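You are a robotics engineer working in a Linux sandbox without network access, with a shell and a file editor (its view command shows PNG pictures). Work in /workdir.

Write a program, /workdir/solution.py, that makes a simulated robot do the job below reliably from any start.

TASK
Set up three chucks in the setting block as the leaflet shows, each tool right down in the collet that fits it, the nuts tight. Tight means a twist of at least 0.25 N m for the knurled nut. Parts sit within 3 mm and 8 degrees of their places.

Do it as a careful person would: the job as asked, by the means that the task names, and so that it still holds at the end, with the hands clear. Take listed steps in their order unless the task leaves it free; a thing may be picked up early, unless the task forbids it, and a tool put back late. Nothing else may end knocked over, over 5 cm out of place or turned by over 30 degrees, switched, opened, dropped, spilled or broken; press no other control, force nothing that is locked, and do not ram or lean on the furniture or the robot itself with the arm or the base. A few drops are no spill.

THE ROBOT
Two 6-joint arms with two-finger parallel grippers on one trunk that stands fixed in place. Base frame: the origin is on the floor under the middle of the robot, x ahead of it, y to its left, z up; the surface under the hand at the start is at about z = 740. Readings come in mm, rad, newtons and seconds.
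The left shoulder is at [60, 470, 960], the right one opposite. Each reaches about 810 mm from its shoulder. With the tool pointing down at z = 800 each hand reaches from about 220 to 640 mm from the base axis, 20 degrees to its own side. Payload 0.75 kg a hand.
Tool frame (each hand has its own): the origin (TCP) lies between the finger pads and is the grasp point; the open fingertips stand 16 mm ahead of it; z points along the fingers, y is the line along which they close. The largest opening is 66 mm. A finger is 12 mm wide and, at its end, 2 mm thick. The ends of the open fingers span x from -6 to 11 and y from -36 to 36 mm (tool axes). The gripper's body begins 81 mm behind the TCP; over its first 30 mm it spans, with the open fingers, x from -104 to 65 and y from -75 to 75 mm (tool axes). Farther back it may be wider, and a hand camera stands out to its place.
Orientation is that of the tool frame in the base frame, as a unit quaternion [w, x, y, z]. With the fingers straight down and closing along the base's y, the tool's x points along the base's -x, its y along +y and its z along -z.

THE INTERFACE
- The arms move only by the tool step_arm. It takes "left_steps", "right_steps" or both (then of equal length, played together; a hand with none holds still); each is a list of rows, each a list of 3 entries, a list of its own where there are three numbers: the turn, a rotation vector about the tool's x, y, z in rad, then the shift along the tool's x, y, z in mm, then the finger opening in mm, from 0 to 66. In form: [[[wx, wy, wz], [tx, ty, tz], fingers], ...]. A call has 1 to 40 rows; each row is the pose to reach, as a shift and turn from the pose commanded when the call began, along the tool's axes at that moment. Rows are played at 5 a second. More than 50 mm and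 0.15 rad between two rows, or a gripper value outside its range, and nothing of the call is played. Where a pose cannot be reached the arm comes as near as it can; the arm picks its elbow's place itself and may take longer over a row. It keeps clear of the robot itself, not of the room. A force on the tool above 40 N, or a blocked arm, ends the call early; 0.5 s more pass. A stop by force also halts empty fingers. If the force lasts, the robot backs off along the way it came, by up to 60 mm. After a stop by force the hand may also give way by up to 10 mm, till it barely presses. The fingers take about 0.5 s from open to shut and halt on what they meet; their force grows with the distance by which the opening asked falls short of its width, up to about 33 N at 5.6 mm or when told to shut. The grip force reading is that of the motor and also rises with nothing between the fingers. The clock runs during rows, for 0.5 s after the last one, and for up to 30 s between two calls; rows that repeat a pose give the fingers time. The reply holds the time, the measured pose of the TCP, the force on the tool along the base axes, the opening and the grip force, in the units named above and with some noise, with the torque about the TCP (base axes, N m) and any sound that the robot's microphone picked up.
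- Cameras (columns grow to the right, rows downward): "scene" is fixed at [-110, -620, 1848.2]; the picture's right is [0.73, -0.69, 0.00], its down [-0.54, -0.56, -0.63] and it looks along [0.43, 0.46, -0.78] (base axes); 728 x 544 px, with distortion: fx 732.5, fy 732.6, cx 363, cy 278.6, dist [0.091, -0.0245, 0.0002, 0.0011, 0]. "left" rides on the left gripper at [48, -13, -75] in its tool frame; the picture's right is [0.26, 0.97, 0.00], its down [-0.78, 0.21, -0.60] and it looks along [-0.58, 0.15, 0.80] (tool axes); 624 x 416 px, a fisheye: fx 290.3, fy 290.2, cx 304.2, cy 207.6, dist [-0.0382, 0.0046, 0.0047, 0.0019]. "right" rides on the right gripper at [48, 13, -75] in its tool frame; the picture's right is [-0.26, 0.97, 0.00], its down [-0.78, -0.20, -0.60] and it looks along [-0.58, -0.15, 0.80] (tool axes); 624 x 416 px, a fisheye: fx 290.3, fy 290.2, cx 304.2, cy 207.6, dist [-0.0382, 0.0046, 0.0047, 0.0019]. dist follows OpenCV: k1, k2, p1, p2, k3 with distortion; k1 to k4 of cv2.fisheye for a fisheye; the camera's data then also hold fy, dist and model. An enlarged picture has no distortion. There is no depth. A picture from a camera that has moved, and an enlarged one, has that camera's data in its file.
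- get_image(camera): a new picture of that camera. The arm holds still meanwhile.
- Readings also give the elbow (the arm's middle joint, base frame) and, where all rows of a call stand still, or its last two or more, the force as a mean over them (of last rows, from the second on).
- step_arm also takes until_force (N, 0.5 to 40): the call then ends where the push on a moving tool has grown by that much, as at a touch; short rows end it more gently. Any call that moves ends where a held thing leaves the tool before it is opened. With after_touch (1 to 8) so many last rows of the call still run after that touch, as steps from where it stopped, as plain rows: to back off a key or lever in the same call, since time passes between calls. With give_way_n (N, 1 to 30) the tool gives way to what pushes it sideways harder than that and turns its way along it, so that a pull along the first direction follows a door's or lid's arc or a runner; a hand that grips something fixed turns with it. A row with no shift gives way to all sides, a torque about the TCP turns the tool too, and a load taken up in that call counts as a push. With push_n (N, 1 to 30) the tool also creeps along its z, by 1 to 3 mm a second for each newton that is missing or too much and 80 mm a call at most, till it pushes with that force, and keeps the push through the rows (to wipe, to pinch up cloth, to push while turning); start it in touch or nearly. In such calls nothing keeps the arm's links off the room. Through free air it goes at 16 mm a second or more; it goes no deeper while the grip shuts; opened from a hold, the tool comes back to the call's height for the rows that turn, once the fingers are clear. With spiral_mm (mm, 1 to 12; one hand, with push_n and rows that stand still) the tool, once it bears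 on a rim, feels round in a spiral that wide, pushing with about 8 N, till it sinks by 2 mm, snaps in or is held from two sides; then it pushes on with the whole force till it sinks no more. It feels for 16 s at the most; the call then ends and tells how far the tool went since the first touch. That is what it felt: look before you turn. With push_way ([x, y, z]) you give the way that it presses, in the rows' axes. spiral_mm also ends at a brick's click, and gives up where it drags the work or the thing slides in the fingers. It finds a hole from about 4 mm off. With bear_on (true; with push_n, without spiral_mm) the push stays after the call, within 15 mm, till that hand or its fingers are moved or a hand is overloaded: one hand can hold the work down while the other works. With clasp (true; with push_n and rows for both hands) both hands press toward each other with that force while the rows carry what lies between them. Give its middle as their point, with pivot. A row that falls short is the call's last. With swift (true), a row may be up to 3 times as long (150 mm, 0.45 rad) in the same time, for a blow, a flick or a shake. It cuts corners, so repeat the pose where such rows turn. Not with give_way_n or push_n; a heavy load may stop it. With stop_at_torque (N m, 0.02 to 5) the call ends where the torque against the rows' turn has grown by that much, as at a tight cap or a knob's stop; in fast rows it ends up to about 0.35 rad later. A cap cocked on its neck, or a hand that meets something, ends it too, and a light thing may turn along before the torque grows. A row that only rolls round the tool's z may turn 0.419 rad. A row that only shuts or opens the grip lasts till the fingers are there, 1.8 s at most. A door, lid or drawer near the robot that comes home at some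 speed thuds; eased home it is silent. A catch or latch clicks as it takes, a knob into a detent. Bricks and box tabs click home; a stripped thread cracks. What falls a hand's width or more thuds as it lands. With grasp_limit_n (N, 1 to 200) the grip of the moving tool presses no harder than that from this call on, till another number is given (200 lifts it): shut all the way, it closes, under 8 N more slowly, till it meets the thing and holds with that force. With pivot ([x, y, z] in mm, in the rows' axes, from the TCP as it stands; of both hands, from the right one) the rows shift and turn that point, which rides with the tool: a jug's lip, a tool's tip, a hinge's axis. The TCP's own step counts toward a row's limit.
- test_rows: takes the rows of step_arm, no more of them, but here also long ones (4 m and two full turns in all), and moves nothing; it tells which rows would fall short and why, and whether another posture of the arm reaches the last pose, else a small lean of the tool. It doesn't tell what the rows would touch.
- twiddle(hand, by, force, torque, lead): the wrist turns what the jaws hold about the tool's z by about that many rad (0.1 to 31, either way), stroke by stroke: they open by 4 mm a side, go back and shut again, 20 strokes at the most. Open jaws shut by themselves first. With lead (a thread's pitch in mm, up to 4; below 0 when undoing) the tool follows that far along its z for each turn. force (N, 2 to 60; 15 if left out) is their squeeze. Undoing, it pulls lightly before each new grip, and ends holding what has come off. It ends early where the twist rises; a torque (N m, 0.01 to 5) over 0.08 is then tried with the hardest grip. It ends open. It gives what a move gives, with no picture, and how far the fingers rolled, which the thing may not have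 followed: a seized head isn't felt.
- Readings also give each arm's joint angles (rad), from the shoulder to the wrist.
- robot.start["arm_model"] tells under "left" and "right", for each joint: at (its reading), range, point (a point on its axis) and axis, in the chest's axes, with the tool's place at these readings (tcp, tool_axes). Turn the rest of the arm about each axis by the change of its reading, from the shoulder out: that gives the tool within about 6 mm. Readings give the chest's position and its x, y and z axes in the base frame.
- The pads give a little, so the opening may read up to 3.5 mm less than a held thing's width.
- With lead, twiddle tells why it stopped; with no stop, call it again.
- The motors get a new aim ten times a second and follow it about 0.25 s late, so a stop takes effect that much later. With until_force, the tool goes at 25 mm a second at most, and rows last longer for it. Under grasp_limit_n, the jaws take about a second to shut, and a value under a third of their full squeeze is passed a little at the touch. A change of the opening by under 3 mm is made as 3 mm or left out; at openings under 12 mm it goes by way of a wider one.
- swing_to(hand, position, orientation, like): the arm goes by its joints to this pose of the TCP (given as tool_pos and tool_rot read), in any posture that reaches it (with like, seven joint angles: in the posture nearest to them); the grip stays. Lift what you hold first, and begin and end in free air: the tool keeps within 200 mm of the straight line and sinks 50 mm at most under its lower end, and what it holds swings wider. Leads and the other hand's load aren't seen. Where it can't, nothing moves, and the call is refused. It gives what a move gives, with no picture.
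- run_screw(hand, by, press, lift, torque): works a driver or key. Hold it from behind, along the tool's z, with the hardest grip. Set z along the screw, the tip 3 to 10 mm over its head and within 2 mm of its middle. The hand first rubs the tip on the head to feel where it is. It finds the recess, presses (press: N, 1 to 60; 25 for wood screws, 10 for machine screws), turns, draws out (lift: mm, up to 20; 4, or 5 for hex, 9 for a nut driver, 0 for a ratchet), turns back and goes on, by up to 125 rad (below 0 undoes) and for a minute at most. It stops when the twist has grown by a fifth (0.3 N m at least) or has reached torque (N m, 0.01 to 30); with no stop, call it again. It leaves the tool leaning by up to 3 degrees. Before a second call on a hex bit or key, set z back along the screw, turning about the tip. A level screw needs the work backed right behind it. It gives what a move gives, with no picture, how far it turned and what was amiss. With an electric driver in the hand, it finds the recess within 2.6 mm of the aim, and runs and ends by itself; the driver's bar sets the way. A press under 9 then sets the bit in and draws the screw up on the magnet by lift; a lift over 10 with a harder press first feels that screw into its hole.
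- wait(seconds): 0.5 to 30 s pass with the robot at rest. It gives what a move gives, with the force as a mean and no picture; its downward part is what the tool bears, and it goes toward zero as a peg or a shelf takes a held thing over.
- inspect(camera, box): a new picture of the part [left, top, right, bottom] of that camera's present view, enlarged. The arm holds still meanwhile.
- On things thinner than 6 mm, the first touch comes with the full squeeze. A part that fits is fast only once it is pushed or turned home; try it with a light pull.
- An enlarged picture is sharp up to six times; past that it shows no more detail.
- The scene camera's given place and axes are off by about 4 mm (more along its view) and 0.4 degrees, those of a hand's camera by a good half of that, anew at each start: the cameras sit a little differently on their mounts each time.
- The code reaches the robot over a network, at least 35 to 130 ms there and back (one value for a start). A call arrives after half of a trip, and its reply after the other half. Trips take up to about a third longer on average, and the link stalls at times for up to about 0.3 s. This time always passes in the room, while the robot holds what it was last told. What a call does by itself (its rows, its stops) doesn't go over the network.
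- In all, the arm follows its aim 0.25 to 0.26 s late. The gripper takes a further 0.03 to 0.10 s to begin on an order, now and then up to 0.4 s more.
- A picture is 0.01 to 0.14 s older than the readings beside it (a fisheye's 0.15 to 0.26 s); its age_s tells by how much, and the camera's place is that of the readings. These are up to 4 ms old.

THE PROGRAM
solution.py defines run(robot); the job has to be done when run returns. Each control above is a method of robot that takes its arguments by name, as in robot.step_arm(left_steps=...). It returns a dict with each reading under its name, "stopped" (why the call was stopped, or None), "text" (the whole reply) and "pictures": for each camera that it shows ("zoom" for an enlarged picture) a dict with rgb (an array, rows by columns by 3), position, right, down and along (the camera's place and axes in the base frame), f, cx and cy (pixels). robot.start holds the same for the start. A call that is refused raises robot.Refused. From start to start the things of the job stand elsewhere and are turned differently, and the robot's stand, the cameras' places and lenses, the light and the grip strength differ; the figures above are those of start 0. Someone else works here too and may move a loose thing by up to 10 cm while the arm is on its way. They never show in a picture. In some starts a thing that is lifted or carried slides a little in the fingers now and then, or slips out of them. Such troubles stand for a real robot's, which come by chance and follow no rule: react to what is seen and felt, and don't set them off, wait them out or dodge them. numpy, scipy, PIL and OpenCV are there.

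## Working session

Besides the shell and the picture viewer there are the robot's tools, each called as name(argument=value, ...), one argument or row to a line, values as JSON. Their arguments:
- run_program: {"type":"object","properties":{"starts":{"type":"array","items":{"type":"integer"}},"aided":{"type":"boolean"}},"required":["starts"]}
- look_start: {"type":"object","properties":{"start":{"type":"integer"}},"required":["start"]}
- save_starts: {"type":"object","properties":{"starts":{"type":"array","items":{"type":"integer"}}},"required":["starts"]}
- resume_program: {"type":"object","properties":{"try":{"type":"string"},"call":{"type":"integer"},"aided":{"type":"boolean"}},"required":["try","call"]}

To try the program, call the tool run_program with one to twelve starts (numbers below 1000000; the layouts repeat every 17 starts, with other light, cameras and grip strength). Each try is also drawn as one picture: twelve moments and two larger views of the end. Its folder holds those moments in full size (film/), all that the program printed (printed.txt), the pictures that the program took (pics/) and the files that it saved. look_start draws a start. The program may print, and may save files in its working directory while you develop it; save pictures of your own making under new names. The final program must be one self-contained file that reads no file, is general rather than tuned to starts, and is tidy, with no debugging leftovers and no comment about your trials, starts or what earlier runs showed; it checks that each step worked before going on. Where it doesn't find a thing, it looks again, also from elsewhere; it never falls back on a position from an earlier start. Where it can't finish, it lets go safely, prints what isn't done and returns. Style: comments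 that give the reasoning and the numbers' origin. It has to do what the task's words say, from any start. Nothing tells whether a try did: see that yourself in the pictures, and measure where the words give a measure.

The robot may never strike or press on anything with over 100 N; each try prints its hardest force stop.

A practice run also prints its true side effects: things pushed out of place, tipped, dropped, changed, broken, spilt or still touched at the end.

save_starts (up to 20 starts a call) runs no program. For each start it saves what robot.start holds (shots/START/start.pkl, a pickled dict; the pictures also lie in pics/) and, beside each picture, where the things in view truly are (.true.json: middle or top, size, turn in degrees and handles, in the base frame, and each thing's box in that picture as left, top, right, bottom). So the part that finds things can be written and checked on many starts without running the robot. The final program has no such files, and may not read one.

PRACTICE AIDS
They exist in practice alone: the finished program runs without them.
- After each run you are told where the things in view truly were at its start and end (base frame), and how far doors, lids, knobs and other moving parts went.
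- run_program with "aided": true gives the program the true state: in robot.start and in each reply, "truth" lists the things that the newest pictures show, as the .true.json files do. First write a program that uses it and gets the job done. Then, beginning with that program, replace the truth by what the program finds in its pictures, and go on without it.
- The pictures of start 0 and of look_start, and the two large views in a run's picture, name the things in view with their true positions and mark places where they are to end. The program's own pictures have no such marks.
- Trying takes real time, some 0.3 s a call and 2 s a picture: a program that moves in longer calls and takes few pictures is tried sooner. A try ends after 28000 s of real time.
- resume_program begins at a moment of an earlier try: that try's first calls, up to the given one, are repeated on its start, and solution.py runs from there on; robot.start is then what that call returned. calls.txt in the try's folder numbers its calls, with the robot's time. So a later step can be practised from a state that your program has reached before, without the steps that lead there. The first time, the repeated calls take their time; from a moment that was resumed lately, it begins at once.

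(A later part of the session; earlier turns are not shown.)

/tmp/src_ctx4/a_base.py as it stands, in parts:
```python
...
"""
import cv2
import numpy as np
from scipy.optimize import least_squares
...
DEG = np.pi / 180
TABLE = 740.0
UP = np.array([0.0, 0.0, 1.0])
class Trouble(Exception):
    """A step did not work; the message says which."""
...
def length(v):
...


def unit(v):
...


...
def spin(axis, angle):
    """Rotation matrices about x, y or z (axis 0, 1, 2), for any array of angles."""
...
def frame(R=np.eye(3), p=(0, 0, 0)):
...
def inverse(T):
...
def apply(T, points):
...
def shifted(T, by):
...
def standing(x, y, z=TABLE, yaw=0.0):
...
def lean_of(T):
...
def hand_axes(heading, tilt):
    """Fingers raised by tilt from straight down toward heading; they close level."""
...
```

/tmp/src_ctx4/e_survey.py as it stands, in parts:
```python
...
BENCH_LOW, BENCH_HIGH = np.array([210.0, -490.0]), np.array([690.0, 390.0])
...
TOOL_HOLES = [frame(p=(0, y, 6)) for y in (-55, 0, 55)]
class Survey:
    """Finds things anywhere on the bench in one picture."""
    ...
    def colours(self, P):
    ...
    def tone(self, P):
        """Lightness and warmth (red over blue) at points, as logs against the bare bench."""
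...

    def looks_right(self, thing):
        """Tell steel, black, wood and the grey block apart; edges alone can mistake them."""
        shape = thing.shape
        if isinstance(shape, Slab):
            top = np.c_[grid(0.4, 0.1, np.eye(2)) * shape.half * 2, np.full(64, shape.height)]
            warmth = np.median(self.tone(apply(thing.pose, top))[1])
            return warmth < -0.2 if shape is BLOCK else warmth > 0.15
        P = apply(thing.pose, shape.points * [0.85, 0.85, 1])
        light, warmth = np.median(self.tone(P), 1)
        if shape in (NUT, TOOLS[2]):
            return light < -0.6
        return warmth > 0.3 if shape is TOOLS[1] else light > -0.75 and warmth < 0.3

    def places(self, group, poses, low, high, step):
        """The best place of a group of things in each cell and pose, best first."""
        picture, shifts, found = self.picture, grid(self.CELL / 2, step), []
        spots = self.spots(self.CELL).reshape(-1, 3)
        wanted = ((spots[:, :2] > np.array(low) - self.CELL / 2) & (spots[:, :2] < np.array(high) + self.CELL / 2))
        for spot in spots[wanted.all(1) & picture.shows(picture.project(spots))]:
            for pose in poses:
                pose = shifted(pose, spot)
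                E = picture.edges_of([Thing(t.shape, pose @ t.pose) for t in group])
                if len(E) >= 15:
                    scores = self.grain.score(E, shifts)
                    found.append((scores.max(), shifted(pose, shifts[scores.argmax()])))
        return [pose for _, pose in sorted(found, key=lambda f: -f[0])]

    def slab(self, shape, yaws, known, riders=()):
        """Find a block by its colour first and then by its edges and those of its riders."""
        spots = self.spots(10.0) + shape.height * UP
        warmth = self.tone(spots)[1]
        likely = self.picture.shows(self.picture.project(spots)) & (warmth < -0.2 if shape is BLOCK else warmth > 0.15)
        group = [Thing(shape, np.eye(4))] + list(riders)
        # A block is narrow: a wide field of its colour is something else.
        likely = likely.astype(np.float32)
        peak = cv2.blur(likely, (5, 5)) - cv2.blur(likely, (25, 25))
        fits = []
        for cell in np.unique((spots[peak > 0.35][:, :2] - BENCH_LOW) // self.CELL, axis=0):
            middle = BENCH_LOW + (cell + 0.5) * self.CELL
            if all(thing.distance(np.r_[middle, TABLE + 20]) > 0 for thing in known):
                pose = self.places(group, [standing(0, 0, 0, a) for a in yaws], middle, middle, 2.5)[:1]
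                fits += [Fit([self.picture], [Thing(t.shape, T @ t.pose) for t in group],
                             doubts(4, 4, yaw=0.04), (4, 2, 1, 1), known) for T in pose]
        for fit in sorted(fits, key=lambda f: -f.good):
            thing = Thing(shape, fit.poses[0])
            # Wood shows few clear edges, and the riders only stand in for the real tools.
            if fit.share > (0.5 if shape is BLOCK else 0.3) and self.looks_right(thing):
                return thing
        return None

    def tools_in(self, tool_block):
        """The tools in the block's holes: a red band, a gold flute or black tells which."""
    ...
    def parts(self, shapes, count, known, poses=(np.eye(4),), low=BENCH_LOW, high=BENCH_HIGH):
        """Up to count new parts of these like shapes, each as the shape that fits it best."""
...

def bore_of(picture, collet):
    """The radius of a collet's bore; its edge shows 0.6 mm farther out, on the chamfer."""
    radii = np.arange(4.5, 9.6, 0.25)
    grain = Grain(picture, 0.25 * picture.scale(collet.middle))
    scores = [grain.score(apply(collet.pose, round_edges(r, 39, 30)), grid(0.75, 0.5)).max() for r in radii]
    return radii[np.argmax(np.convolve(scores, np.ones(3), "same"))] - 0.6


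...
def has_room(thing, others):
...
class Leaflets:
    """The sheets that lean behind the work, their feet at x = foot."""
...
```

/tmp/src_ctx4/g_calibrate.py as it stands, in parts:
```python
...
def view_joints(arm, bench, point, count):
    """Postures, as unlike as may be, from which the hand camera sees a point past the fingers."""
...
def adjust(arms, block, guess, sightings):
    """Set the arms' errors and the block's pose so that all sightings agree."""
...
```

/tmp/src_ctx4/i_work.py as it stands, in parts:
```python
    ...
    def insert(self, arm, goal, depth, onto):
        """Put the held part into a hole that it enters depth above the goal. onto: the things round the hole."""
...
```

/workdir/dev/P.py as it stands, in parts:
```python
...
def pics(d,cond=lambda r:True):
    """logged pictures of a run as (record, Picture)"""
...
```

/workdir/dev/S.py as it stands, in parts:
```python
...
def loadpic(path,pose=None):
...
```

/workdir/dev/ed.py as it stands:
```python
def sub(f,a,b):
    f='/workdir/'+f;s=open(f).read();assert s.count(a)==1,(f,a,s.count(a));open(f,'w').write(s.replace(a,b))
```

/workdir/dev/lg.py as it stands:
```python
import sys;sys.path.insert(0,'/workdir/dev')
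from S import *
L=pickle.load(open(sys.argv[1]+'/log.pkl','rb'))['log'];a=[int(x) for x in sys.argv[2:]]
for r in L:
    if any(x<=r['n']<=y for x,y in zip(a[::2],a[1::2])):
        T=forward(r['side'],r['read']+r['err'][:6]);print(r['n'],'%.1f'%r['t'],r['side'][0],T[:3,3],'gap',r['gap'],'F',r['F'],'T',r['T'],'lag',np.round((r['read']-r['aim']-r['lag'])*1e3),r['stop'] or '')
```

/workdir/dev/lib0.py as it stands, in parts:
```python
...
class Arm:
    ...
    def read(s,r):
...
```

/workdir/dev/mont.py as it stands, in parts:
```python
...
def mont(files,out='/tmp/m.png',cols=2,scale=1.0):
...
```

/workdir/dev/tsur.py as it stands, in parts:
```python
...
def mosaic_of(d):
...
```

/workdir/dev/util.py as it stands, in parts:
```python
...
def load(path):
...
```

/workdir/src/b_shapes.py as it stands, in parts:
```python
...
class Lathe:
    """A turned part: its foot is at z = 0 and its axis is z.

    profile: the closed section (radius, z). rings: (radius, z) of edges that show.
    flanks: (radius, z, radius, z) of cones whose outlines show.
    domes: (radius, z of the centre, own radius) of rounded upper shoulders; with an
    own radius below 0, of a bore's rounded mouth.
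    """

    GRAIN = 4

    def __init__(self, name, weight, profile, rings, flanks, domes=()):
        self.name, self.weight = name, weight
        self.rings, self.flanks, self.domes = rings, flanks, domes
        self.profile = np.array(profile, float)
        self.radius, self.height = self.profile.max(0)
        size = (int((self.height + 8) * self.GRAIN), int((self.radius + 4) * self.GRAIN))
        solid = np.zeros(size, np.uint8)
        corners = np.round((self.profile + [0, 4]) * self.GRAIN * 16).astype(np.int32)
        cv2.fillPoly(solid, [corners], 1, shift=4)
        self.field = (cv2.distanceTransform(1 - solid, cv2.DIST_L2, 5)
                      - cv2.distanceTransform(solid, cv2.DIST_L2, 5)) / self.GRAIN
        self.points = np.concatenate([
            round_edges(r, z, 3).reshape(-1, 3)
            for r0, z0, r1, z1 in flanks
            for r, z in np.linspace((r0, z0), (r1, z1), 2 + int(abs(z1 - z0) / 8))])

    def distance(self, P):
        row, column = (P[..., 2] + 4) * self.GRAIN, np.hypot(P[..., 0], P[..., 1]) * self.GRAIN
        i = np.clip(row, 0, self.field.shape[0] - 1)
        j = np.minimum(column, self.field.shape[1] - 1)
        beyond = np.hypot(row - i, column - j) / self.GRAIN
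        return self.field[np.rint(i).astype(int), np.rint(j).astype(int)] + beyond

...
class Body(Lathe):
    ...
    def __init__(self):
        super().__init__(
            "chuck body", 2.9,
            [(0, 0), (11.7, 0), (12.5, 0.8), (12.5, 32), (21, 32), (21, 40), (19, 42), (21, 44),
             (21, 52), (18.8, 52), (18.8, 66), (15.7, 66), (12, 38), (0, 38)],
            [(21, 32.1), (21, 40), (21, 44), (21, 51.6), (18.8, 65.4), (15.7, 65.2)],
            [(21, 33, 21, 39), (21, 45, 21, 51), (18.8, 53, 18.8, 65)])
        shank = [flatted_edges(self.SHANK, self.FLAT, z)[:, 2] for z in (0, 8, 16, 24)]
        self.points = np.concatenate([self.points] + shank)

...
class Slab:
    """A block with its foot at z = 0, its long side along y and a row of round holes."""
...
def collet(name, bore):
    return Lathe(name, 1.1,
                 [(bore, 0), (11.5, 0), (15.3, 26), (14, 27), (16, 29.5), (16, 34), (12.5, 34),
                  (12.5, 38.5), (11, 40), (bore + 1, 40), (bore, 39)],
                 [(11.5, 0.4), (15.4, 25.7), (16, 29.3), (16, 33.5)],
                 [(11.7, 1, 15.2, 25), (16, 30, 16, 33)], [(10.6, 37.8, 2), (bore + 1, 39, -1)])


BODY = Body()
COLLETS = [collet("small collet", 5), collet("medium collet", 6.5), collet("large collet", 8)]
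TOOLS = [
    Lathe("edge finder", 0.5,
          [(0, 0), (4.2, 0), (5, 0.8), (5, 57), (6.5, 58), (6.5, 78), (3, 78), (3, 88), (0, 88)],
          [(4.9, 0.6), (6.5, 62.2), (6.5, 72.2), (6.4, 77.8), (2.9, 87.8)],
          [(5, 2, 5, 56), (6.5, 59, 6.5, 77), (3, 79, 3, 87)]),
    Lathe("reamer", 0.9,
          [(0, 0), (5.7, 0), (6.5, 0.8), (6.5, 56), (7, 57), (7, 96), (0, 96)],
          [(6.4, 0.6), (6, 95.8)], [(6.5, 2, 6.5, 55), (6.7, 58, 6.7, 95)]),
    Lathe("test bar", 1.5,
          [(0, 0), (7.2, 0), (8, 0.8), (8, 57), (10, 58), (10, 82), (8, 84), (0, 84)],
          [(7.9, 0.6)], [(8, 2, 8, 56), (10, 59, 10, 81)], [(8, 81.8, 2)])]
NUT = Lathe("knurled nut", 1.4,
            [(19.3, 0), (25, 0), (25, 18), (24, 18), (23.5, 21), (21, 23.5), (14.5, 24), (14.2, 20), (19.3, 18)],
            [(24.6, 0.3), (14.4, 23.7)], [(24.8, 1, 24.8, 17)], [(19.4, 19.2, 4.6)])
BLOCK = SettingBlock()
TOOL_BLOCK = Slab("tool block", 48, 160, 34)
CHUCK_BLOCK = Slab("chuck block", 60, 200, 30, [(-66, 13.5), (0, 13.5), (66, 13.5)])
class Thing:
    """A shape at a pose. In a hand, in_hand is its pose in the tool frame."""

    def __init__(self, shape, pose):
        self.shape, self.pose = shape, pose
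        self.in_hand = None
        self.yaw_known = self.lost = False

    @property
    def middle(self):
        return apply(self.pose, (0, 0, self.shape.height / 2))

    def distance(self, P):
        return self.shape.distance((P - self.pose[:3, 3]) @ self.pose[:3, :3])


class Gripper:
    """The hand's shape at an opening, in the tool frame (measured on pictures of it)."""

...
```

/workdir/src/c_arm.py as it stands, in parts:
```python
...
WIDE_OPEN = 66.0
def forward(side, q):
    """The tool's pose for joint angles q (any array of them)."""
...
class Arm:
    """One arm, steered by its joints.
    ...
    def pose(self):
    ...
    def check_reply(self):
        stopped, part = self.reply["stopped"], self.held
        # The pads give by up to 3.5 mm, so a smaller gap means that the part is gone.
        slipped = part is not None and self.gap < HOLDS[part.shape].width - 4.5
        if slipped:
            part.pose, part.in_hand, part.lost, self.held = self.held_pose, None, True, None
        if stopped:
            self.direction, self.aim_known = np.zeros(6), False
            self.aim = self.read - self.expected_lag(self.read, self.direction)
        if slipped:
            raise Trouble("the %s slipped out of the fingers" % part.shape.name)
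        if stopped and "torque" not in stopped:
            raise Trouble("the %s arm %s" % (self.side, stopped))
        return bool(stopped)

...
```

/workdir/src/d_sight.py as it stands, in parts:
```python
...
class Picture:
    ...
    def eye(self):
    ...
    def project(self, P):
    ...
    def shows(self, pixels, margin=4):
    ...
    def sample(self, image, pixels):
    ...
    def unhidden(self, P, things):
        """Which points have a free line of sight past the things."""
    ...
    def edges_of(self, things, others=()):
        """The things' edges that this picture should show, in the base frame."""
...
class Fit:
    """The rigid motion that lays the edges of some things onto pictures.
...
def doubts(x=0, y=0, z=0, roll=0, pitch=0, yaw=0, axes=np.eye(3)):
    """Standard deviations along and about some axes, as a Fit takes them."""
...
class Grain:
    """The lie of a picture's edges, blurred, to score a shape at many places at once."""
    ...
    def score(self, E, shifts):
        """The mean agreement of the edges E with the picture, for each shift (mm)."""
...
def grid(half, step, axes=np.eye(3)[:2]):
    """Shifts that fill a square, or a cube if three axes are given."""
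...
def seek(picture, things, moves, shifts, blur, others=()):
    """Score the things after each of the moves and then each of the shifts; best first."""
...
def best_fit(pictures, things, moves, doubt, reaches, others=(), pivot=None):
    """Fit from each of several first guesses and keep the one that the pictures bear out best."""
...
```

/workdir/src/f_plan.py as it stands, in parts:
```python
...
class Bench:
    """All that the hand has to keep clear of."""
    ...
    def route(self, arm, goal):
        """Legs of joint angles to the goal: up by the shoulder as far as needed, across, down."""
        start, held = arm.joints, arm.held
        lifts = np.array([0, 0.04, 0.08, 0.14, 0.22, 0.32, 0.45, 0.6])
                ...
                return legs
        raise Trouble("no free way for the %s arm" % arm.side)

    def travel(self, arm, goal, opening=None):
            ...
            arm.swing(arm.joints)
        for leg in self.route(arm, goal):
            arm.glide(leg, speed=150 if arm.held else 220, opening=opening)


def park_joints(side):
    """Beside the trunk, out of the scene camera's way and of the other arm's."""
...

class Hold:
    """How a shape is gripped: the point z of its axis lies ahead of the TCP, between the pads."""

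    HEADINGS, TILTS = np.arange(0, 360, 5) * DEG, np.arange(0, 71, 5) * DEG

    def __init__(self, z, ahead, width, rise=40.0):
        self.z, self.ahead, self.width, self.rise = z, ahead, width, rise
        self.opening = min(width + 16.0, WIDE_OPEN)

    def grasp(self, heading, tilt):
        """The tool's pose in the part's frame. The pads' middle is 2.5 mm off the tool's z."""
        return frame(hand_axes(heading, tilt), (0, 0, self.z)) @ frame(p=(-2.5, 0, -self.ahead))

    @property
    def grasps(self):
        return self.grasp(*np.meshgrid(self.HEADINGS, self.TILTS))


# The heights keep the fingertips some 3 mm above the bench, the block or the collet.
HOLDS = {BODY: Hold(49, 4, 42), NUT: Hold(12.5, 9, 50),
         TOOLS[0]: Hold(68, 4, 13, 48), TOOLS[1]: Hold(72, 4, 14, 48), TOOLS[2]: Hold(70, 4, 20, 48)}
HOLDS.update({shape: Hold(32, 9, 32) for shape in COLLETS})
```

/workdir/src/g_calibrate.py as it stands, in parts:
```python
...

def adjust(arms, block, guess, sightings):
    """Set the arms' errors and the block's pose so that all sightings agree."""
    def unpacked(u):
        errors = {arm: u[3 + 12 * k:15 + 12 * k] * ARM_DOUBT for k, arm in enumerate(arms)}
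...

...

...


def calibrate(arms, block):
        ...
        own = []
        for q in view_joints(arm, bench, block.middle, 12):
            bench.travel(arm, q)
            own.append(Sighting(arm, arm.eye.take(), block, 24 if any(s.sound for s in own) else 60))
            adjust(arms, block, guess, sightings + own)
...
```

```bash
cd /workdir; python3 - <<'EOF'
import sys;sys.path.insert(0,'dev')
from ed import sub
sub('src/c_arm.py','''        # The pads give by up to 3.5 mm, so a smaller gap means that the part is gone.
        slipped = part is not None and self.gap < HOLDS[part.shape].width - 4.5
''','''        # The thinnest place of any part is 6 mm, and the pads give by up to 3.5.
        slipped = part is not None and self.gap < 2.5
''')
EOF
grep -n "" runs/027_start21/out.txt | cut -c1-170 | head -24; python3 dev/lg.py runs/025_start24 310 316 | cut -c1-150;  python3 dev/lg.py runs/025_start24 366 371 | cut -c1-150; grep -n "reamer" -A6 runs/025_start21/out.txt | head -9 | cut -c1-120
```

```text
1:[57 146] grip None 19.2 22.2 [0.2 0.4 3.5] [('tes', [501.0, -202.0, 788.0], -60.0, 1), ('too', [453.0, -229.0, 757.0], -60.0, 0)]
2:[58 147]  push 3 [-0.44  0.33 -0.12 -0.    0.01  0.31] [-1.9 -2.4  8.4]
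3:[59 148]  push 6 [-0.34  1.01 -0.31  0.24 -0.18  0.28] [ 0.  -0.4 12.2]
4:[60 149]  push 9 [-0.87  0.72 -3.42  0.09 -0.16  0.25] [ 1.4  0.8 14.7]
5:[61 150]  push 12 [ -3.11  -0.35 -12.41  -0.38   0.45   0.81] [ 2.4  0.8 16.7]
6:[67 155] grip (4, 0) 19.2 22.3 [-2.5 -0.5  2.2] [('tes', [502.0, -202.0, 788.0], -59.0, 0), ('too', [453.0, -229.0, 757.0], -60.0, 0)]
7:[69 157]  up 5 [-0.14 -0.2   3.81] 19.1 [-0.5  0.7 -3.3] None [('tes', [502.0, -202.0, 792.0], -61.0, 0), ('too', [453.0, -229.0, 757.0], -60.0, 0)]
8:[71 158]  up 10 [-0.05  0.05  7.92] 19.2 [-0.5 -1.2 -4.5] None [('tes', [502.0, -201.0, 796.0], -61.0, 0), ('too', [453.0, -229.0, 757.0], -60.0, 0)]
9:[73 159]  up 15 [ 0.5   1.1  12.47] 19.2 [-0.1 -0.7 -3.9] None [('tes', [502.0, -201.0, 800.0], -61.0, 0), ('too', [454.0, -229.0, 757.0], -60.0, 0)]
10:[75 161]  up 20 [ 1.39  1.99 17.87] 19.2 [ 0.1 -1.5 -3.8] None [('tes', [503.0, -200.0, 806.0], -61.0, 0), ('too', [455.0, -228.0, 757.0], -60.0, 0)]
11:[82 169] grip (-4, 0) 19.2 21.7 [1.2 1.2 3.8] [('tes', [504.0, -199.0, 788.0], -61.0, 1), ('too', [456.0, -227.0, 757.0], -60.0, 0)]
12:[84 170]  up 5 [-1.37 -0.81  4.62] 19.2 [ 3.3  2.4 -3.8] None [('tes', [503.0, -200.0, 793.0], -62.0, 1), ('too', [456.0, -227.0, 757.0], -60.0, 0)]
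13:[86 172]  up 10 [-1.86 -1.29 10.53] 19.2 [ 1.2  0.7 -3.7] None [('tes', [503.0, -200.0, 799.0], -62.0, 1), ('too', [455.0, -227.0, 757.0], -60.0, 0)]
14:[88 173]  up 15 [-1.82 -1.38 15.48] 19.2 [ 0.1 -0.2 -3.9] None [('tes', [503.0, -201.0, 804.0], -62.0, 1), ('too', [455.0, -227.0, 757.0], -60.0, 0)]
15:[90 174]  up 20 [-1.58 -1.2  22.43] 19.2 [ 2.3  1.5 -3.5] None [('tes', [503.0, -200.0, 811.0], -61.0, 1), ('too', [455.0, -227.0, 757.0], -60.0, 0)]
16:[97 182] grip (0, 4) 19.2 22.0 [ 0.  -0.3  4.1] [('tes', [503.0, -199.0, 788.0], -62.0, 1), ('too', [455.0, -227.0, 757.0], -60.0, 0)]
17:[99 184]  up 5 [-1.4  -0.8   5.02] 19.2 [ 2.8  1.6 -3.2] None [('tes', [502.0, -200.0, 793.0], -62.0, 1), ('too', [455.0, -228.0, 757.0], -60.0, 0)]
18:[101 185]  up 10 [-1.5  -0.15  9.39] 19.2 [ 0.   0.2 -3.9] None [('tes', [502.0, -199.0, 798.0], -62.0, 1), ('too', [454.0, -228.0, 757.0], -60.0, 0)]
19:[103 186]  up 15 [-1.61  0.16 13.6 ] 19.2 [-0.7 -0.6 -4.4] None [('tes', [502.0, -199.0, 802.0], -62.0, 1), ('too', [454.0, -228.0, 757.0], -60.0, 0)]
20:[105 188]  up 20 [-2.37  1.56 20.61] 19.2 [ 2.4  1.5 -3.9] None [('tes', [501.0, -198.0, 809.0], -62.0, 1), ('too', [454.0, -227.0, 757.0], -59.0, 0)]
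21:[112 196] grip (0, -4) 19.1 22.4 [ 0.7 -0.1  1.7] [('tes', [502.0, -198.0, 788.0], -63.0, 0), ('too', [455.0, -226.0, 757.0], -59.0, 0)]
22:[114 197]  up 5 [0.59 0.04 2.3 ] 19.1 [-0.9  0.1 -4.3] None [('tes', [503.0, -198.0, 790.0], -63.0, 0), ('too', [455.0, -226.0, 757.0], -59.0, 0)]
23:[116 199]  up 10 [1.63 0.1  8.84] 19.1 [-0.6  1.1 -4.1] None [('tes', [504.0, -198.0, 797.0], -63.0, 0), ('too', [456.0, -226.0, 757.0], -59.0, 0)]
24:[118 200]  up 15 [ 2.63 -0.14 15.5 ] 19.1 [ 3.6  3.4 -2.5] None [('tes', [505.0, -198.0, 804.0], -63.0, 0), ('too', [457.0, -226.0, 757.0], -60.0, 0)]
310 461.1 r [ 479.41 -241.21  822.19] gap 12.9 F [-1.5  0.   3.9] T [0.04 0.01 0.01] lag [-3.  1. -0.  2.  0. -5.] 
312 463.0 r [ 482.73 -242.42  869.95] gap 12.9 F [-0.3 -0.1 -3.8] T [ 0.03 -0.07  0.01] lag [-2.  1. -4.  1. -3. -1.] 
313 464.5 r [ 489.32 -241.48  892.37] gap 12.9 F [ 1.9  0.5 -1.7] T [ 0.01  0.04 -0.02] lag [ -2.  -2. -10.  -1.  -0.   4.] 
314 468.1 r [534.73 -70.99 973.61] gap 12.9 F [-3.8 -3.2 -0.9] T [-0.02  0.    0.01] lag [ 0.  0.  4.  2.  1. -1.] 
315 469.4 r [538.82 -67.44 937.48] gap 12.9 F [-3.  -2.1  3.9] T [ 0.01 -0.04  0.01] lag [  1.  -6. -19.  -2.  -3.   3.] 
316 471.0 r [541.75 -64.3  936.35] gap 12.9 F [ 4.9  3.  12.1] T [ 0.01  0.01 -0.01] lag [  2. -15. -26.  -1. -17.   0.] 
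366 520.9 r [ 581.64 -284.98  819.12] gap 19.1 F [1.3 0.5 0.6] T [-0.06  0.01 -0.02] lag [-1.  0. -0.  3.  3. -4.] 
368 522.5 r [ 582.21 -286.22  868.78] gap 0.0 F [ 0.2 -0.4 -2.1] T [ 0.01 -0.03 -0.01] lag [ 0.  0. -0. -0.  0. -0.] stopped in row 6 (right hand): th
369 526.2 r [ 536.01 -144.42  945.82] gap 0.0 F [ 0.1  0.4 -1.8] T [0.01 0.   0.02] lag [ 1. -0.  0. -1.  3. -5.] 
370 527.4 r [ 535.59 -143.02  919.63] gap 0.0 F [-2.8 -2.   1.1] T [-0.04  0.06  0.05] lag [ 1.  5.  1.  5. -9. -2.] 
371 528.5 r [ 534.62 -144.04  906.67] gap 0.0 F [1.6 1.  1.9] T [0.01 0.03 0.06] lag [ 1.  7.  4.  3. -5. -4.] 
202:[273 426] pick reamer [ 406.52 -254.11  746.  ] right cost 0.3 tilt 30
203-[277 435] seen [2.81 1.33 0.07] miss [ -0.33   2.65 -49.48]
204-[279 437] seen [ 0.09  0.3  -0.51] miss [-1.6   1.09 -0.85]
205-[280 439] gap 13.0
206-[281 439] in hand [ 0.06 -0.44  0.11  0.11 -0.01 -0.06] 15 15
207-[282 440] turn cost 0.058343547604745485
208-[286 450] in hand [-0.03 -0.04 -0.06  0.01 -0.01 -0.01] 6 33
--
220:[298 462] SEATED reamer [  0.02  -0.14 -14.07  -0.31  -0.09   0.  ] 5 16
```

```bash
cd /workdir; cat > /tmp/t21.py <<'EOF'
import sys;sys.path.insert(0,'dev')
from P import *
ims=[]
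for d,ns in(('runs/025_start24',(307,361,317,372)),('runs/025_start21',(286,)),('runs/025_start21',range(299,303))):
    for r,p in pics(d,lambda r:r['n'] in ns):ims.append(cv2.resize(p.rgb,(420,420)))
print(len(ims));mont(ims,cols=3,scale=1)
EOF
python3 /tmp/t21.py
```

```text
6
```

View /tmp/m.png

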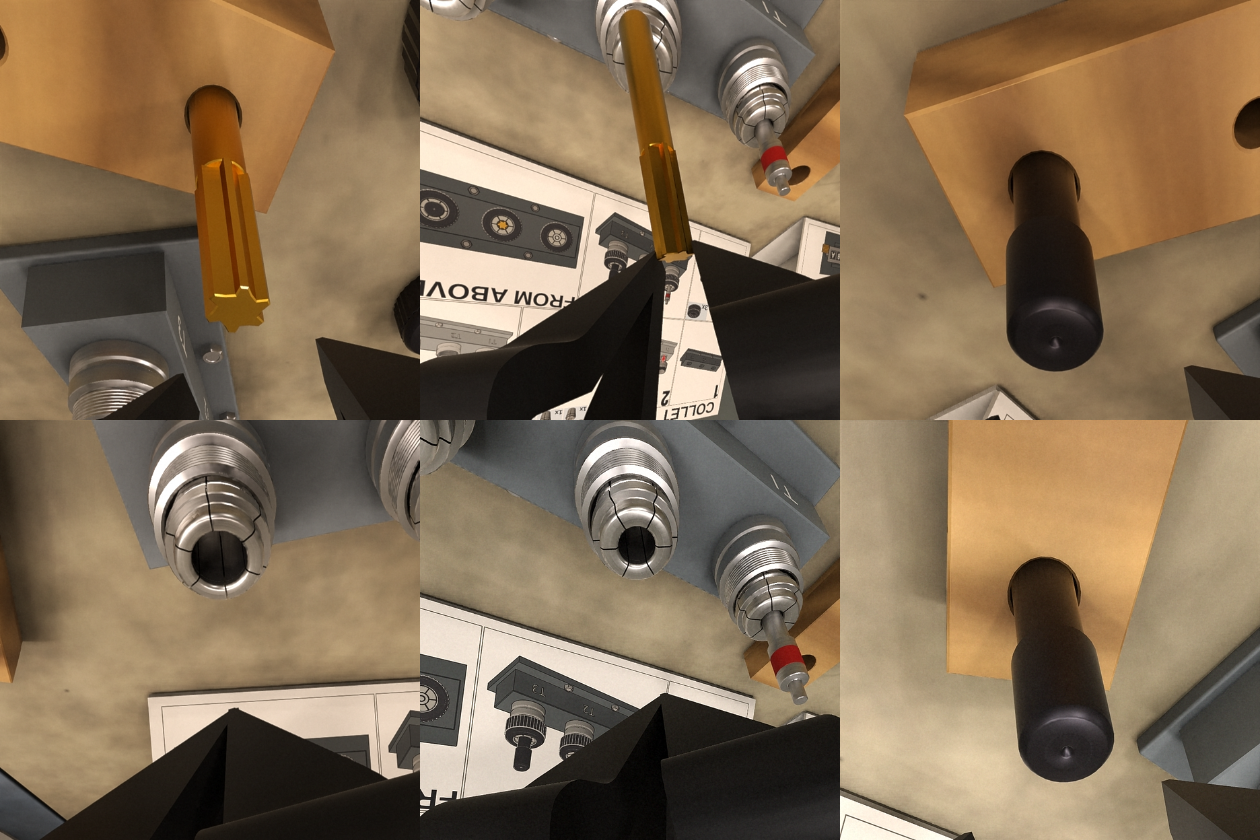

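```bash
cd /workdir; cat > /tmp/t22.py <<'EOF'
import sys;sys.path.insert(0,'dev')
from tsur import *
D=sorted(glob.glob('runs/013*')+glob.glob('runs/014*')+glob.glob('runs/020*'))[int(sys.argv[1])::2][:7]
for d in D:
    s=int(d.split('start')[1]);m,w=mosaic_of(d);S=Survey(m);w=loadpic(d+'/pics/003_scene.png')
    known=[Survey(w).slab(BLOCK,np.arange(-12,13,2)*DEG,[])];yaws=np.arange(0,180,3)*DEG
    tb=S.slab(TOOL_BLOCK,yaws,known,[Thing(TOOLS[1],h) for h in TOOL_HOLES]);T=S.tools_in(tb);known+=[tb]+T
    o='%s slab %.2f'%(d[-2:],Fit([m],[tb],doubts(1,1),(1,),known[2:]).share)
    for t in T:
        c=S.colours(apply(t.pose,grid(2,1,np.eye(3))+(0,0,62))).mean(0)-S.bare
        sh=Fit([m],[t],doubts(1,1),(1.5,1),[tb]).share
        nul=max(Fit([m],[Thing(t.shape,t.pose@frame(p=(0,y,0)))],doubts(1,1),(1.5,1),[tb]).share for y in(-22,22))
        o+=' | %.2f/%.2f %s'%(sh,nul,np.round(c,1))
    print(o)
    cb=S.slab(CHUCK_BLOCK,yaws,known);known+=[cb]
    for sh in([NUT],[BODY],COLLETS):known+=S.parts(sh,3,known)
    G=Grain(w,.5);o='   '
    for t in known[1:]:
        E=w.edges_of([t],[k for k in known if k is not t])
        if len(E):o+=' %s %.2f/%.2f'%(t.shape.name.split()[-1][:3],G.score(E,grid(6,1.5)).max(),G.score(E,grid(6,1.5)+(-45,-25,0)).max())
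    print(o,flush=True)
EOF
(python3 /tmp/t22.py 0 > /tmp/o0 & python3 /tmp/t22.py 1 > /tmp/o1; wait); cat /tmp/o0 /tmp/o1
```

```text
17 slab 0.95 | 0.88/0.06 [-0.3 -1.1 -1.3] | 0.71/0.13 [-0.3 -0.7 -1.9] | 0.89/0.11 [-1.7 -1.8 -1.9]
    blo 0.75/0.03 fin 0.40/0.10 rea 0.70/0.12 bar 0.92/0.07 blo 0.70/0.04 nut 0.88/0.07 nut 0.84/0.08 nut 0.68/0.14 bod 0.58/0.09 bod 0.63/0.03 bod 0.62/0.07 col 0.79/0.05 col 0.76/0.10 col 0.52/0.12
19 slab 0.93 | 0.91/0.10 [-0.  -1.5 -1.5] | 0.71/0.25 [-0.3 -0.7 -2.1] | 0.89/0.16 [-1.7 -1.8 -1.6]
    blo 0.65/0.20 fin 0.48/0.22 rea 0.63/0.17 bar 0.92/0.25 blo 0.75/0.10 nut 0.80/0.05 nut 0.84/0.11 nut 0.85/0.07 bod 0.47/0.01 bod 0.52/0.10 bod 0.50/0.13 col 0.47/0.06 col 0.55/0.05 col 0.58/0.01
21 slab 1.00 | 0.86/0.19 [-0.  -0.4 -0.5] | 0.58/0.11 [-0.1 -0.6 -1.6] | 0.86/0.11 [-1.6 -1.8 -1.7]
    blo 0.75/0.38 fin 0.44/0.46 rea 0.67/0.14 bar 0.89/0.27 blo 0.72/0.17 nut 0.76/0.08 nut 0.73/0.06 nut 0.82/0.06 bod 0.48/0.11 bod 0.47/0.07 bod 0.43/0.07 col 0.49/0.03 col 0.47/0.08 col 0.43/0.04
23 slab 1.00 | 0.88/0.27 [ 0.1 -1.2 -1.2] | 0.68/0.11 [-0.1 -0.5 -2. ] | 0.87/0.08 [-1.5 -1.6 -1.6]
    blo 0.76/0.06 fin 0.39/0.03 rea 0.57/0.17 bar 0.91/0.01 blo 0.71/0.07 nut 0.76/0.06 nut 0.76/0.06 nut 0.77/0.07 bod 0.49/0.14 bod 0.40/0.07 col 0.48/0.04 col 0.52/0.06 col 0.50/0.01
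25 slab 0.98 | 0.88/0.24 [-0.1 -1.  -1.1] | 0.62/0.25 [-0.1 -0.5 -1.8] | 0.94/0.14 [-1.5 -1.7 -1.7]
    blo 0.78/0.13 fin 0.40/0.17 rea 0.53/0.19 bar 0.91/0.15 blo 0.69/0.12 nut 0.74/0.05 nut 0.78/0.09 nut 0.75/0.07 bod 0.52/0.04 bod 0.43/0.03 bod 0.52/0.12 col 0.52/0.13 col 0.52/0.00 col 0.45/0.01
27 slab 0.90 | 0.94/0.21 [ 0.2 -1.3 -1.3] | 0.64/0.36 [-0.1 -0.4 -1.8] | 0.84/0.18 [-1.6 -1.7 -1.5]
    blo 0.77/0.25 fin 0.49/0.19 rea 0.59/0.04 bar 0.88/0.13 blo 0.69/0.15 nut 0.81/-0.02 nut 0.82/0.01 nut 0.78/0.02 bod 0.47/0.13 bod 0.47/0.03 bod 0.46/-0.03 col 0.49/0.05 col 0.53/0.06 col 0.56/0.09
17 slab 1.00 | 0.91/0.17 [-0.3 -1.1 -1.3] | 0.79/0.13 [-0.2 -0.6 -1.8] | 0.89/0.11 [-1.7 -1.8 -1.9]
    blo 0.75/0.03 fin 0.40/0.10 rea 0.70/0.12 bar 0.92/0.07 blo 0.70/0.04 nut 0.88/0.07 nut 0.69/0.14 nut 0.85/0.08 bod 0.58/0.09 bod 0.63/0.03 bod 0.62/0.07 col 0.79/0.05 col 0.76/0.10 col 0.62/0.12
18 slab 0.79 | 0.92/0.02 [ 0.1 -1.  -1. ] | 0.64/0.32 [-0.1 -0.4 -1.7] | 0.92/0.22 [-1.5 -1.6 -1.5]
    blo 0.70/0.05 fin 0.39/0.02 rea 0.65/0.09 bar 0.91/-0.04 blo 0.73/0.14 nut 0.79/0.10 nut 0.79/0.06 nut 0.78/0.03 bod 0.52/0.03 bod 0.52/0.01 bod 0.46/-0.01 col 0.50/0.06 col 0.49/0.08 col 0.50/0.12
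20 slab 1.00 | 0.82/0.09 [ 0.2 -1.3 -1.3] | 0.71/0.05 [-0.3 -0.6 -1.8] | 0.84/0.21 [-1.5 -1.6 -1.5]
    blo 0.60/0.34 fin 0.38/0.42 rea 0.72/0.21 bar 0.89/0.27 blo 0.68/0.07 nut 0.82/0.04 nut 0.81/0.08 nut 0.80/0.05 bod 0.37/0.07 bod 0.52/0.10 bod 0.51/0.09 col 0.53/0.03 col 0.49/0.02 col 0.48/-0.00
22 slab 0.60 | 0.92/0.06 [ 0.1 -1.4 -1.3] | 0.57/0.08 [-0.2 -0.6 -2.1] | 0.32/0.18 [-1.6 -1.7 -1.7]
    blo 0.64/0.10 fin 0.38/0.03 rea 0.60/0.23 bar 0.93/-0.01 blo 0.61/0.10 nut 0.78/0.03 nut 0.76/0.01 nut 0.77/0.04 bod 0.42/-0.02 bod 0.44/0.09 bod 0.48/-0.01 col 0.45/0.05 col 0.48/0.02 col 0.53/0.03
24 slab 0.93 | 0.94/0.18 [-0.3 -1.6 -1.7] | 0.93/0.11 [-0.6 -1.  -2.1] | 1.00/0.21 [-1.8 -1.8 -1.7]
    blo 0.62/0.15 fin 0.43/0.27 rea 0.70/-0.02 bar 0.90/0.15 blo 0.73/0.16 nut 0.94/0.05 nut 0.93/0.27 nut 0.93/0.10 bod 0.59/0.13 bod 0.54/-0.04 bod 0.51/0.11 col 0.60/0.01 col 0.60/0.04 col 0.55/0.00
26 slab 0.87 | 0.92/0.14 [-0. -1. -1.] | 0.54/0.11 [-0.1 -0.5 -1.8] | 0.58/0.11 [-1.5 -1.6 -1.6]
    blo 0.74/0.34 fin 0.38/0.34 rea 0.61/0.11 bar 0.91/0.21 blo 0.72/0.07 nut 0.79/0.07 nut 0.76/0.11 nut 0.79/0.07 bod 0.50/0.09 bod 0.60/-0.04 bod 0.53/0.01 col 0.52/0.01 col 0.54/0.10 col 0.57/0.13
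28 slab 1.00 | 0.85/0.04 [-0.4 -1.8 -1.8] | 0.71/0.11 [-0.6 -0.9 -2.2] | 0.95/0.33 [-1.9 -1.9 -1.9]
    blo 0.66/-0.07 fin 0.52/0.16 rea 0.77/0.11 bar 0.78/0.05 blo 0.66/0.10 nut 0.91/0.01 nut 0.93/0.01 nut 0.92/0.05 bod 0.60/-0.06 bod 0.52/0.06 bod 0.53/0.09 col 0.65/0.04 col 0.64/0.05 col 0.54/0.08
19 slab 0.98 | 0.88/0.12 [-0.  -1.5 -1.5] | 0.68/0.14 [-0.3 -0.7 -2.1] | 0.87/0.18 [-1.7 -1.8 -1.6]
    blo 0.65/0.19 fin 0.48/0.22 rea 0.63/0.18 bar 0.92/0.25 blo 0.75/0.09 nut 0.80/0.05 nut 0.84/0.07 nut 0.84/0.11 bod 0.47/0.01 bod 0.52/0.10 bod 0.50/0.13 col 0.59/0.01 col 0.47/0.06 col 0.54/0.05
```

```bash
cd /workdir; python3 - <<'EOF'
import sys;sys.path.insert(0,'dev')
from ed import sub
s=open('src/e_survey.py').read()
a=s.index('    def looks_right(');b=s.index('def bore_of(')
s=s[:a]+'''    def looks_right(self, thing):
        """Tell steel, black, gold, wood and the grey block apart; edges alone can mistake them."""
        shape = thing.shape
        if isinstance(shape, Slab):
            top = np.c_[grid(0.4, 0.1, np.eye(2)) * shape.half * 2, np.full(64, shape.height)]
            warmth = np.median(self.tone(apply(thing.pose, top))[1])
            return warmth < -0.2 if shape is BLOCK else warmth > 0.15
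        if shape in TOOLS:
            # 67 mm up are the edge finder's red band, the reamer's gold flutes, the test bar's black head.
            facing = unit(apply(inverse(thing.pose), self.picture.eye) * [1, 1, 0])
            band = apply(thing.pose, grid(2, 1, np.eye(3)) + 6 * facing + 67 * UP)
            red, green, blue = self.colours(band).mean(0) - self.bare
            kind = 2 if red < -1.05 else 1 if green - blue > 0.6 else 0
            return shape is TOOLS[kind] and (kind > 0 or red - green > 0.25)
        light, warmth = np.median(self.tone(apply(thing.pose, shape.points * [0.85, 0.85, 1])), 1)
        return light < -0.6 if shape is NUT else light > -0.75 and warmth < 0.3

    def cells(self, behind):
        """The middles of the cells in view, up to x = behind."""
        spots = self.spots(self.CELL).reshape(-1, 3)
        return spots[(spots[:, 0] < behind + self.CELL / 2) & self.picture.shows(self.picture.project(spots))]

    def unexplained(self, cells, known):
        """Those cells that show edges of something other than the known things."""
        spots = self.spots(3.0) + 8 * UP
        pixels = self.picture.project(spots)
        hidden = ~self.picture.unhidden(spots.reshape(-1, 3), known).reshape(spots.shape[:2])
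        edgy = (length(self.picture.sample(self.grain.lie, pixels)) > 0.4) & self.picture.shows(pixels)
        edgy = spots[edgy & (cv2.dilate(np.uint8(hidden), np.ones((5, 5))) == 0)]
        return [cell for cell in cells if (np.abs(edgy - cell).max(1) < 0.7 * self.CELL).sum() > 12]

    def places(self, group, poses, cells, step):
        """The best place of a group of things in each cell and pose, best first."""
        shifts, found = grid(self.CELL / 2, step), []
        for cell in cells:
            for pose in poses:
                pose = shifted(pose, cell)
                E = self.picture.edges_of([Thing(t.shape, pose @ t.pose) for t in group])
                if len(E) >= 15:
                    scores = self.grain.score(E, shifts)
                    found.append((scores.max(), shifted(pose, shifts[scores.argmax()])))
        return [pose for _, pose in sorted(found, key=lambda f: -f[0])]

    def slab(self, shape, yaws, known, riders=()):
        """Find a block by its colour first and then by its edges and those of its riders."""
        spots = self.spots(10.0) + shape.height * UP
        warmth = self.tone(spots)[1]
        likely = self.picture.shows(self.picture.project(spots)) & (warmth < -0.2 if shape is BLOCK else warmth > 0.15)
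        group = [Thing(shape, np.eye(4))] + list(riders)
        # A block is narrow: a wide field of its colour is something else.
        likely = likely.astype(np.float32)
        peak = cv2.blur(likely, (5, 5)) - cv2.blur(likely, (25, 25))
        fits = []
        for cell in np.unique((spots[peak > 0.35][:, :2] - BENCH_LOW) // self.CELL, axis=0):
            middle = np.r_[BENCH_LOW + (cell + 0.5) * self.CELL, TABLE]
            if all(thing.distance(middle + 20 * UP) > 0 for thing in known):
                pose = self.places(group, [standing(0, 0, 0, a) for a in yaws], [middle], 2.5)[:1]
                fits += [Fit([self.picture], [Thing(t.shape, T @ t.pose) for t in group],
                             doubts(4, 4, yaw=0.04), (4, 2, 1, 1), known) for T in pose]
        for fit in sorted(fits, key=lambda f: -f.good):
            thing = Thing(shape, fit.poses[0])
            # The riders only stand in for tools that may be there, so the block has to convince alone.
            fit = Fit([self.picture], [thing], doubts(2, 2, yaw=0.02), (2, 1, 1), known)
            if fit.share > 0.45 and self.looks_right(thing):
                return Thing(shape, fit.poses[0])
        return None

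    def tools_in(self, tool_block, shapes):
        """Those of the tools that stand in the block's holes."""
        found, around = [], [tool_block]
        for shape in shapes:
            fits = []
            for hole in TOOL_HOLES:
                guess = [Thing(shape, tool_block.pose @ hole)]
                moves = seek(self.picture, guess, [np.eye(4)], grid(5, 1), 0.7, around)
                fits.append(best_fit([self.picture], guess, moves, doubts(1.5, 1.5), (1.5, 1), around))
            fits = [f for f in fits if f.share > 0.4 and self.looks_right(Thing(shape, f.poses[0]))]
            found += [Thing(shape, max(fits, key=lambda f: f.merit).poses[0])] if fits else []
        return found

    def parts(self, shapes, count, known, behind, lying=False, doubted=()):
        """Up to count new parts of these like shapes, each as the shape that fits it best.

        doubted: places where a closer look has failed to show such a part.
        """
        typical, cells = shapes[len(shapes) // 2], self.cells(behind)
        poses, doubt = [np.eye(4)], doubts(4, 4)
        if lying:
            # At half a step's yaw the part's ends are 2 mm off, which the blur forgives.
            yaws = np.linspace(0, 2 * np.pi, int(typical.height * 0.8), endpoint=False)
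            poses, doubt = frame(spin(2, yaws)) @ typical.lying, doubts(4, 4, 0, 0.02, 0.02, 0.06)
            cells = self.unexplained(cells, known)
        likely = (Thing(typical, pose) for pose in self.places([Thing(typical, np.eye(4))], poses, cells, 2.0))
        found = []
        for guess in islice((t for t in likely if has_room(t, known) and self.looks_right(t)), 30):
            fits = [Fit([self.picture], [Thing(s, guess.pose)], doubt, (2, 1, 1), known) for s in shapes]
            fit = max(fits, key=lambda f: f.good)
            thing = Thing(fit.things[0].shape, fit.poses[0])
            # Something that is mostly hidden could be borrowing the edges of what hides it.
            if fit.share > 0.55 and fit.good >= 25 and self.looks_right(thing):
                found.append((fit.merit * 0.4 ** sum(length(p - thing.middle) < 20 for p in doubted), thing))
        chosen = []
        for _, thing in sorted(found, key=lambda f: -f[0]):
            if len(chosen) < count and has_room(thing, chosen):
                chosen.append(thing)
        return chosen


'''+s[b:]
open('src/e_survey.py','w').write(s)
sub('src/a_base.py','import cv2\n','from itertools import islice\n\nimport cv2\n')
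sub('src/b_shapes.py','''    own radius below 0, of a bore's rounded mouth.
    """''','''    own radius below 0, of a bore's rounded mouth.
    lean: of its axis when it lies on the bench, as follows from the profile.
    """''')
sub('src/b_shapes.py','def __init__(self, name, weight, profile, rings, flanks, domes=()):','def __init__(self, name, weight, lean, profile, rings, flanks, domes=()):')
sub('src/b_shapes.py','''        size = (int((self.height''','''        lowest = (self.profile @ [-np.sin(lean), np.cos(lean)]).min()
        self.lying = frame(spin(1, lean), (-self.height / 2 * np.sin(lean), 0, -lowest))
        size = (int((self.height''')
sub('src/b_shapes.py','"chuck body", 2.9,','"chuck body", 2.9, 74 * DEG,')
sub('src/b_shapes.py','Lathe(name, 1.1,','Lathe(name, 1.1, 81 * DEG,')
sub('src/b_shapes.py','"edge finder", 0.5,','"edge finder", 0.5, 88.5 * DEG,')
sub('src/b_shapes.py','"reamer", 0.9,','"reamer", 0.9, 89.5 * DEG,')
sub('src/b_shapes.py','"test bar", 1.5,','"test bar", 1.5, 88 * DEG,')
sub('src/b_shapes.py','"knurled nut", 1.4,','"knurled nut", 1.4, 90 * DEG,')
sub('src/b_shapes.py','''    def distance(self, P):
        return self.shape.distance((P -''','''    @property
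    def points(self):
        return apply(self.pose, self.shape.points)

    @property
    def upright(self):
        return lean_of(self.pose) < 30 * DEG

    def distance(self, P):
        return self.shape.distance((P -''')
# holds
s=open('src/f_plan.py').read();a=s.index('class Hold:')
s=s[:a]+'''class Hold:
    """How a shape is gripped: the point z of its axis lies ahead of the TCP, between the pads.

    Heading and tilt of a grasp count in the part's frame; rise is how far the hand lifts.
    """

    HEADINGS = np.arange(0, 360, 5) * DEG

    def __init__(self, z, ahead, width, rise=40.0, tilts=(0, 70)):
        self.z, self.ahead, self.width, self.rise = z, ahead, width, rise
        self.opening = min(width + 16.0, WIDE_OPEN)
        self.tilts = np.arange(tilts[0], tilts[1] + 1, 5) * DEG
        self.grasps = self.grasp(*np.meshgrid(self.HEADINGS, self.tilts))

    def grasp(self, heading, tilt):
        """The tool's pose in the part's frame. The pads' middle is 2.5 mm off the tool's z."""
        return frame(hand_axes(heading, tilt), (0, 0, self.z)) @ frame(p=(-2.5, 0, -self.ahead))

    def slide(self, part):
        """How far a held part is from where this hold should have it."""
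        return length(apply(part.in_hand, self.z * UP) - (2.5, 0, self.ahead))


# The heights keep the fingertips some 3 mm above the bench, the block or the collet.
HOLDS = {BODY: Hold(49, 4, 42), NUT: Hold(12.5, 9, 50),
         TOOLS[0]: Hold(68, 4, 13, 48), TOOLS[1]: Hold(72, 4, 14, 48), TOOLS[2]: Hold(70, 4, 20, 48)}
HOLDS.update({shape: Hold(32, 9, 32) for shape in COLLETS})
# The thinner a lying part, the nearer to the fingertips it has to be taken.
LYING_HOLDS = {BODY: Hold(46, 8, 42, tilts=(20, 130)), NUT: Hold(12.5, 9, 50, tilts=(20, 130)),
               TOOLS[0]: Hold(67, 13, 13, tilts=(30, 130)), TOOLS[1]: Hold(67, 13, 14, tilts=(30, 130)),
               TOOLS[2]: Hold(68, 11, 20, tilts=(30, 130))}
LYING_HOLDS.update({shape: Hold(32, 10, 32, tilts=(20, 130)) for shape in COLLETS})


'''
open('src/f_plan.py','w').write(s)
sub('src/g_calibrate.py','''        for q in view_joints(arm, bench, block.middle, 12):
            bench.travel(arm, q)
''','''        for q in view_joints(arm, bench, block.middle, 14):
            if bench.route(arm, q) is None:
                continue
            bench.travel(arm, q)
''')
sub('src/g_calibrate.py','''    adjust(arms, block, guess, sightings)
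    return sightings
''','''    adjust(arms, block, guess, sightings)
''')
sub('src/f_plan.py','''        raise Trouble("no free way for the %s arm" % arm.side)
''','''        return None
''')
sub('src/f_plan.py','''        for leg in self.route(arm, goal):
''','''        legs = self.route(arm, goal)
        if legs is None:
            raise Trouble("no free way for the %s arm" % arm.side)
        for leg in legs:
''')
EOF
cat > /tmp/t23.py <<'EOF'
import sys;sys.path.insert(0,'dev')
from S import *
class Rb:start=pickle.load(open('shots/12/start.pkl','rb'))
p=loadpic('runs/029_start29/pics/003_scene.png');block=Survey(p).slab(BLOCK,np.arange(-12,13,2)*DEG,[]);print(block.pose[:3,3])
bench = Bench([Thing(Slab("bench", 2000, 2000, 115), standing(500, 0))], Leaflets(block.pose[0, 3] + 110))
for side in('right','left'):
    arm=Arm(Rb,side);arm.read=park_joints(side);Q=view_joints(arm,bench,block.middle,14)
    for q in Q:
        r=bench.route(arm,q);print(side,q,forward(side,q)[:3,3],None if r is None else len(r),bench.route(type('A',(),dict(joints=q,held=None,side=side,gap=66)),park_joints(side)) is not None)
        if r is not None:arm.read=q
EOF
python3 /tmp/t23.py
```

```text
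[549.48 -99.16 740.  ]
right [ 0.62  0.65  1.15  0.01  0.99 -0.03] [ 537.74 -124.46  904.44] 1 True
right [ 1.02  0.08  2.48 -2.11  0.64  2.57] [ 349.64 -194.62  904.18] 2 True
right [ 0.2   0.11  2.43  2.    0.67 -2.5 ] [ 424.14 -281.75  904.18] 3 True
right [ 0.79  0.76  0.96 -0.34  1.3   1.78] [ 508.58 -108.46  901.  ] 2 True
right [ 0.51  0.91  0.68  0.33  1.42 -1.73] [ 550.4  -121.    905.47] 1 True
right [ 0.49  0.27  1.85  0.64  0.45 -1.44] [ 485.28 -182.89  924.59] 1 True
right [ 0.78  0.25  1.89 -0.64  0.42  0.9 ] [ 454.07 -152.11  922.22] 1 True
right [ 0.79  0.93  0.64 -0.33  1.45  0.68] [530.1  -89.03 905.47] 1 True
right [ 1.    0.33  1.95 -1.29  0.66  1.88] [ 417.3  -128.92  900.94] 1 True
right [ 0.48  0.6   1.33  0.44  0.85 -0.93] [ 542.37 -149.7   897.97] 3 True
right [ 0.65  0.61  1.24 -0.11  0.96  0.84] [ 527.13 -134.66  901.  ] 1 True
right [-0.05  0.56  1.66  1.18  1.2  -2.11] [ 532.23 -319.96  904.18] 3 True
right [ 0.61  0.    2.04  0.07  0.4  -0.09] [ 431.09 -205.26  971.1 ] 1 True
right [ 0.49  0.86  0.78  0.29  1.3  -0.47] [ 569.05 -136.26  901.  ] 1 True
left [-0.84  0.64  1.23 -0.03  0.57  0.04] [488.49  -8.34 920.99] 1 True
left [-0.58  0.4   1.93 -1.9   0.49  2.75] [458.83  99.8  907.  ] 1 True
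left [-1.1   0.38  1.98  2.    0.47 -2.31] [374.28  36.08 902.93] 3 True
left [-1.13  1.    0.58  0.63  1.24 -1.7 ] [435.74 -69.16 915.08] 1 True
left [-0.56  0.77  1.17 -0.93  0.77  1.37] [537.19  35.83 899.68] 3 True
left [-0.94  0.64  1.26  0.39  0.61 -1.12] [465.97 -16.31 915.08] 2 True
left [-0.92  0.93  0.58  0.17  1.14 -0.35] [491.52 -43.91 937.41] 1 True
left [-0.61  0.88  0.81 -0.57  0.99  0.45] [549.01  18.47 915.08] 1 True
left [-1.3   0.56  1.64  1.41  0.8  -1.44] [344.7  -22.57 907.  ] 3 True
left [-0.33  0.88  1.02 -1.12  1.19  2.27] [570.45 118.47 907.  ] 3 True
left [-0.61  0.4   1.7  -1.05  0.45  0.83] [479.71  87.09 932.78] 1 True
left [-1.06  0.37  1.71  0.98  0.42 -0.73] [395.33  11.56 942.72] 1 True
left [-1.3   0.84  0.89  0.88  1.21 -0.94] [360.62 -80.35 942.72] 1 True
left [-0.86  0.93  0.58 -0.    1.11  0.53] [500.92 -41.01 939.29] 1 True
```

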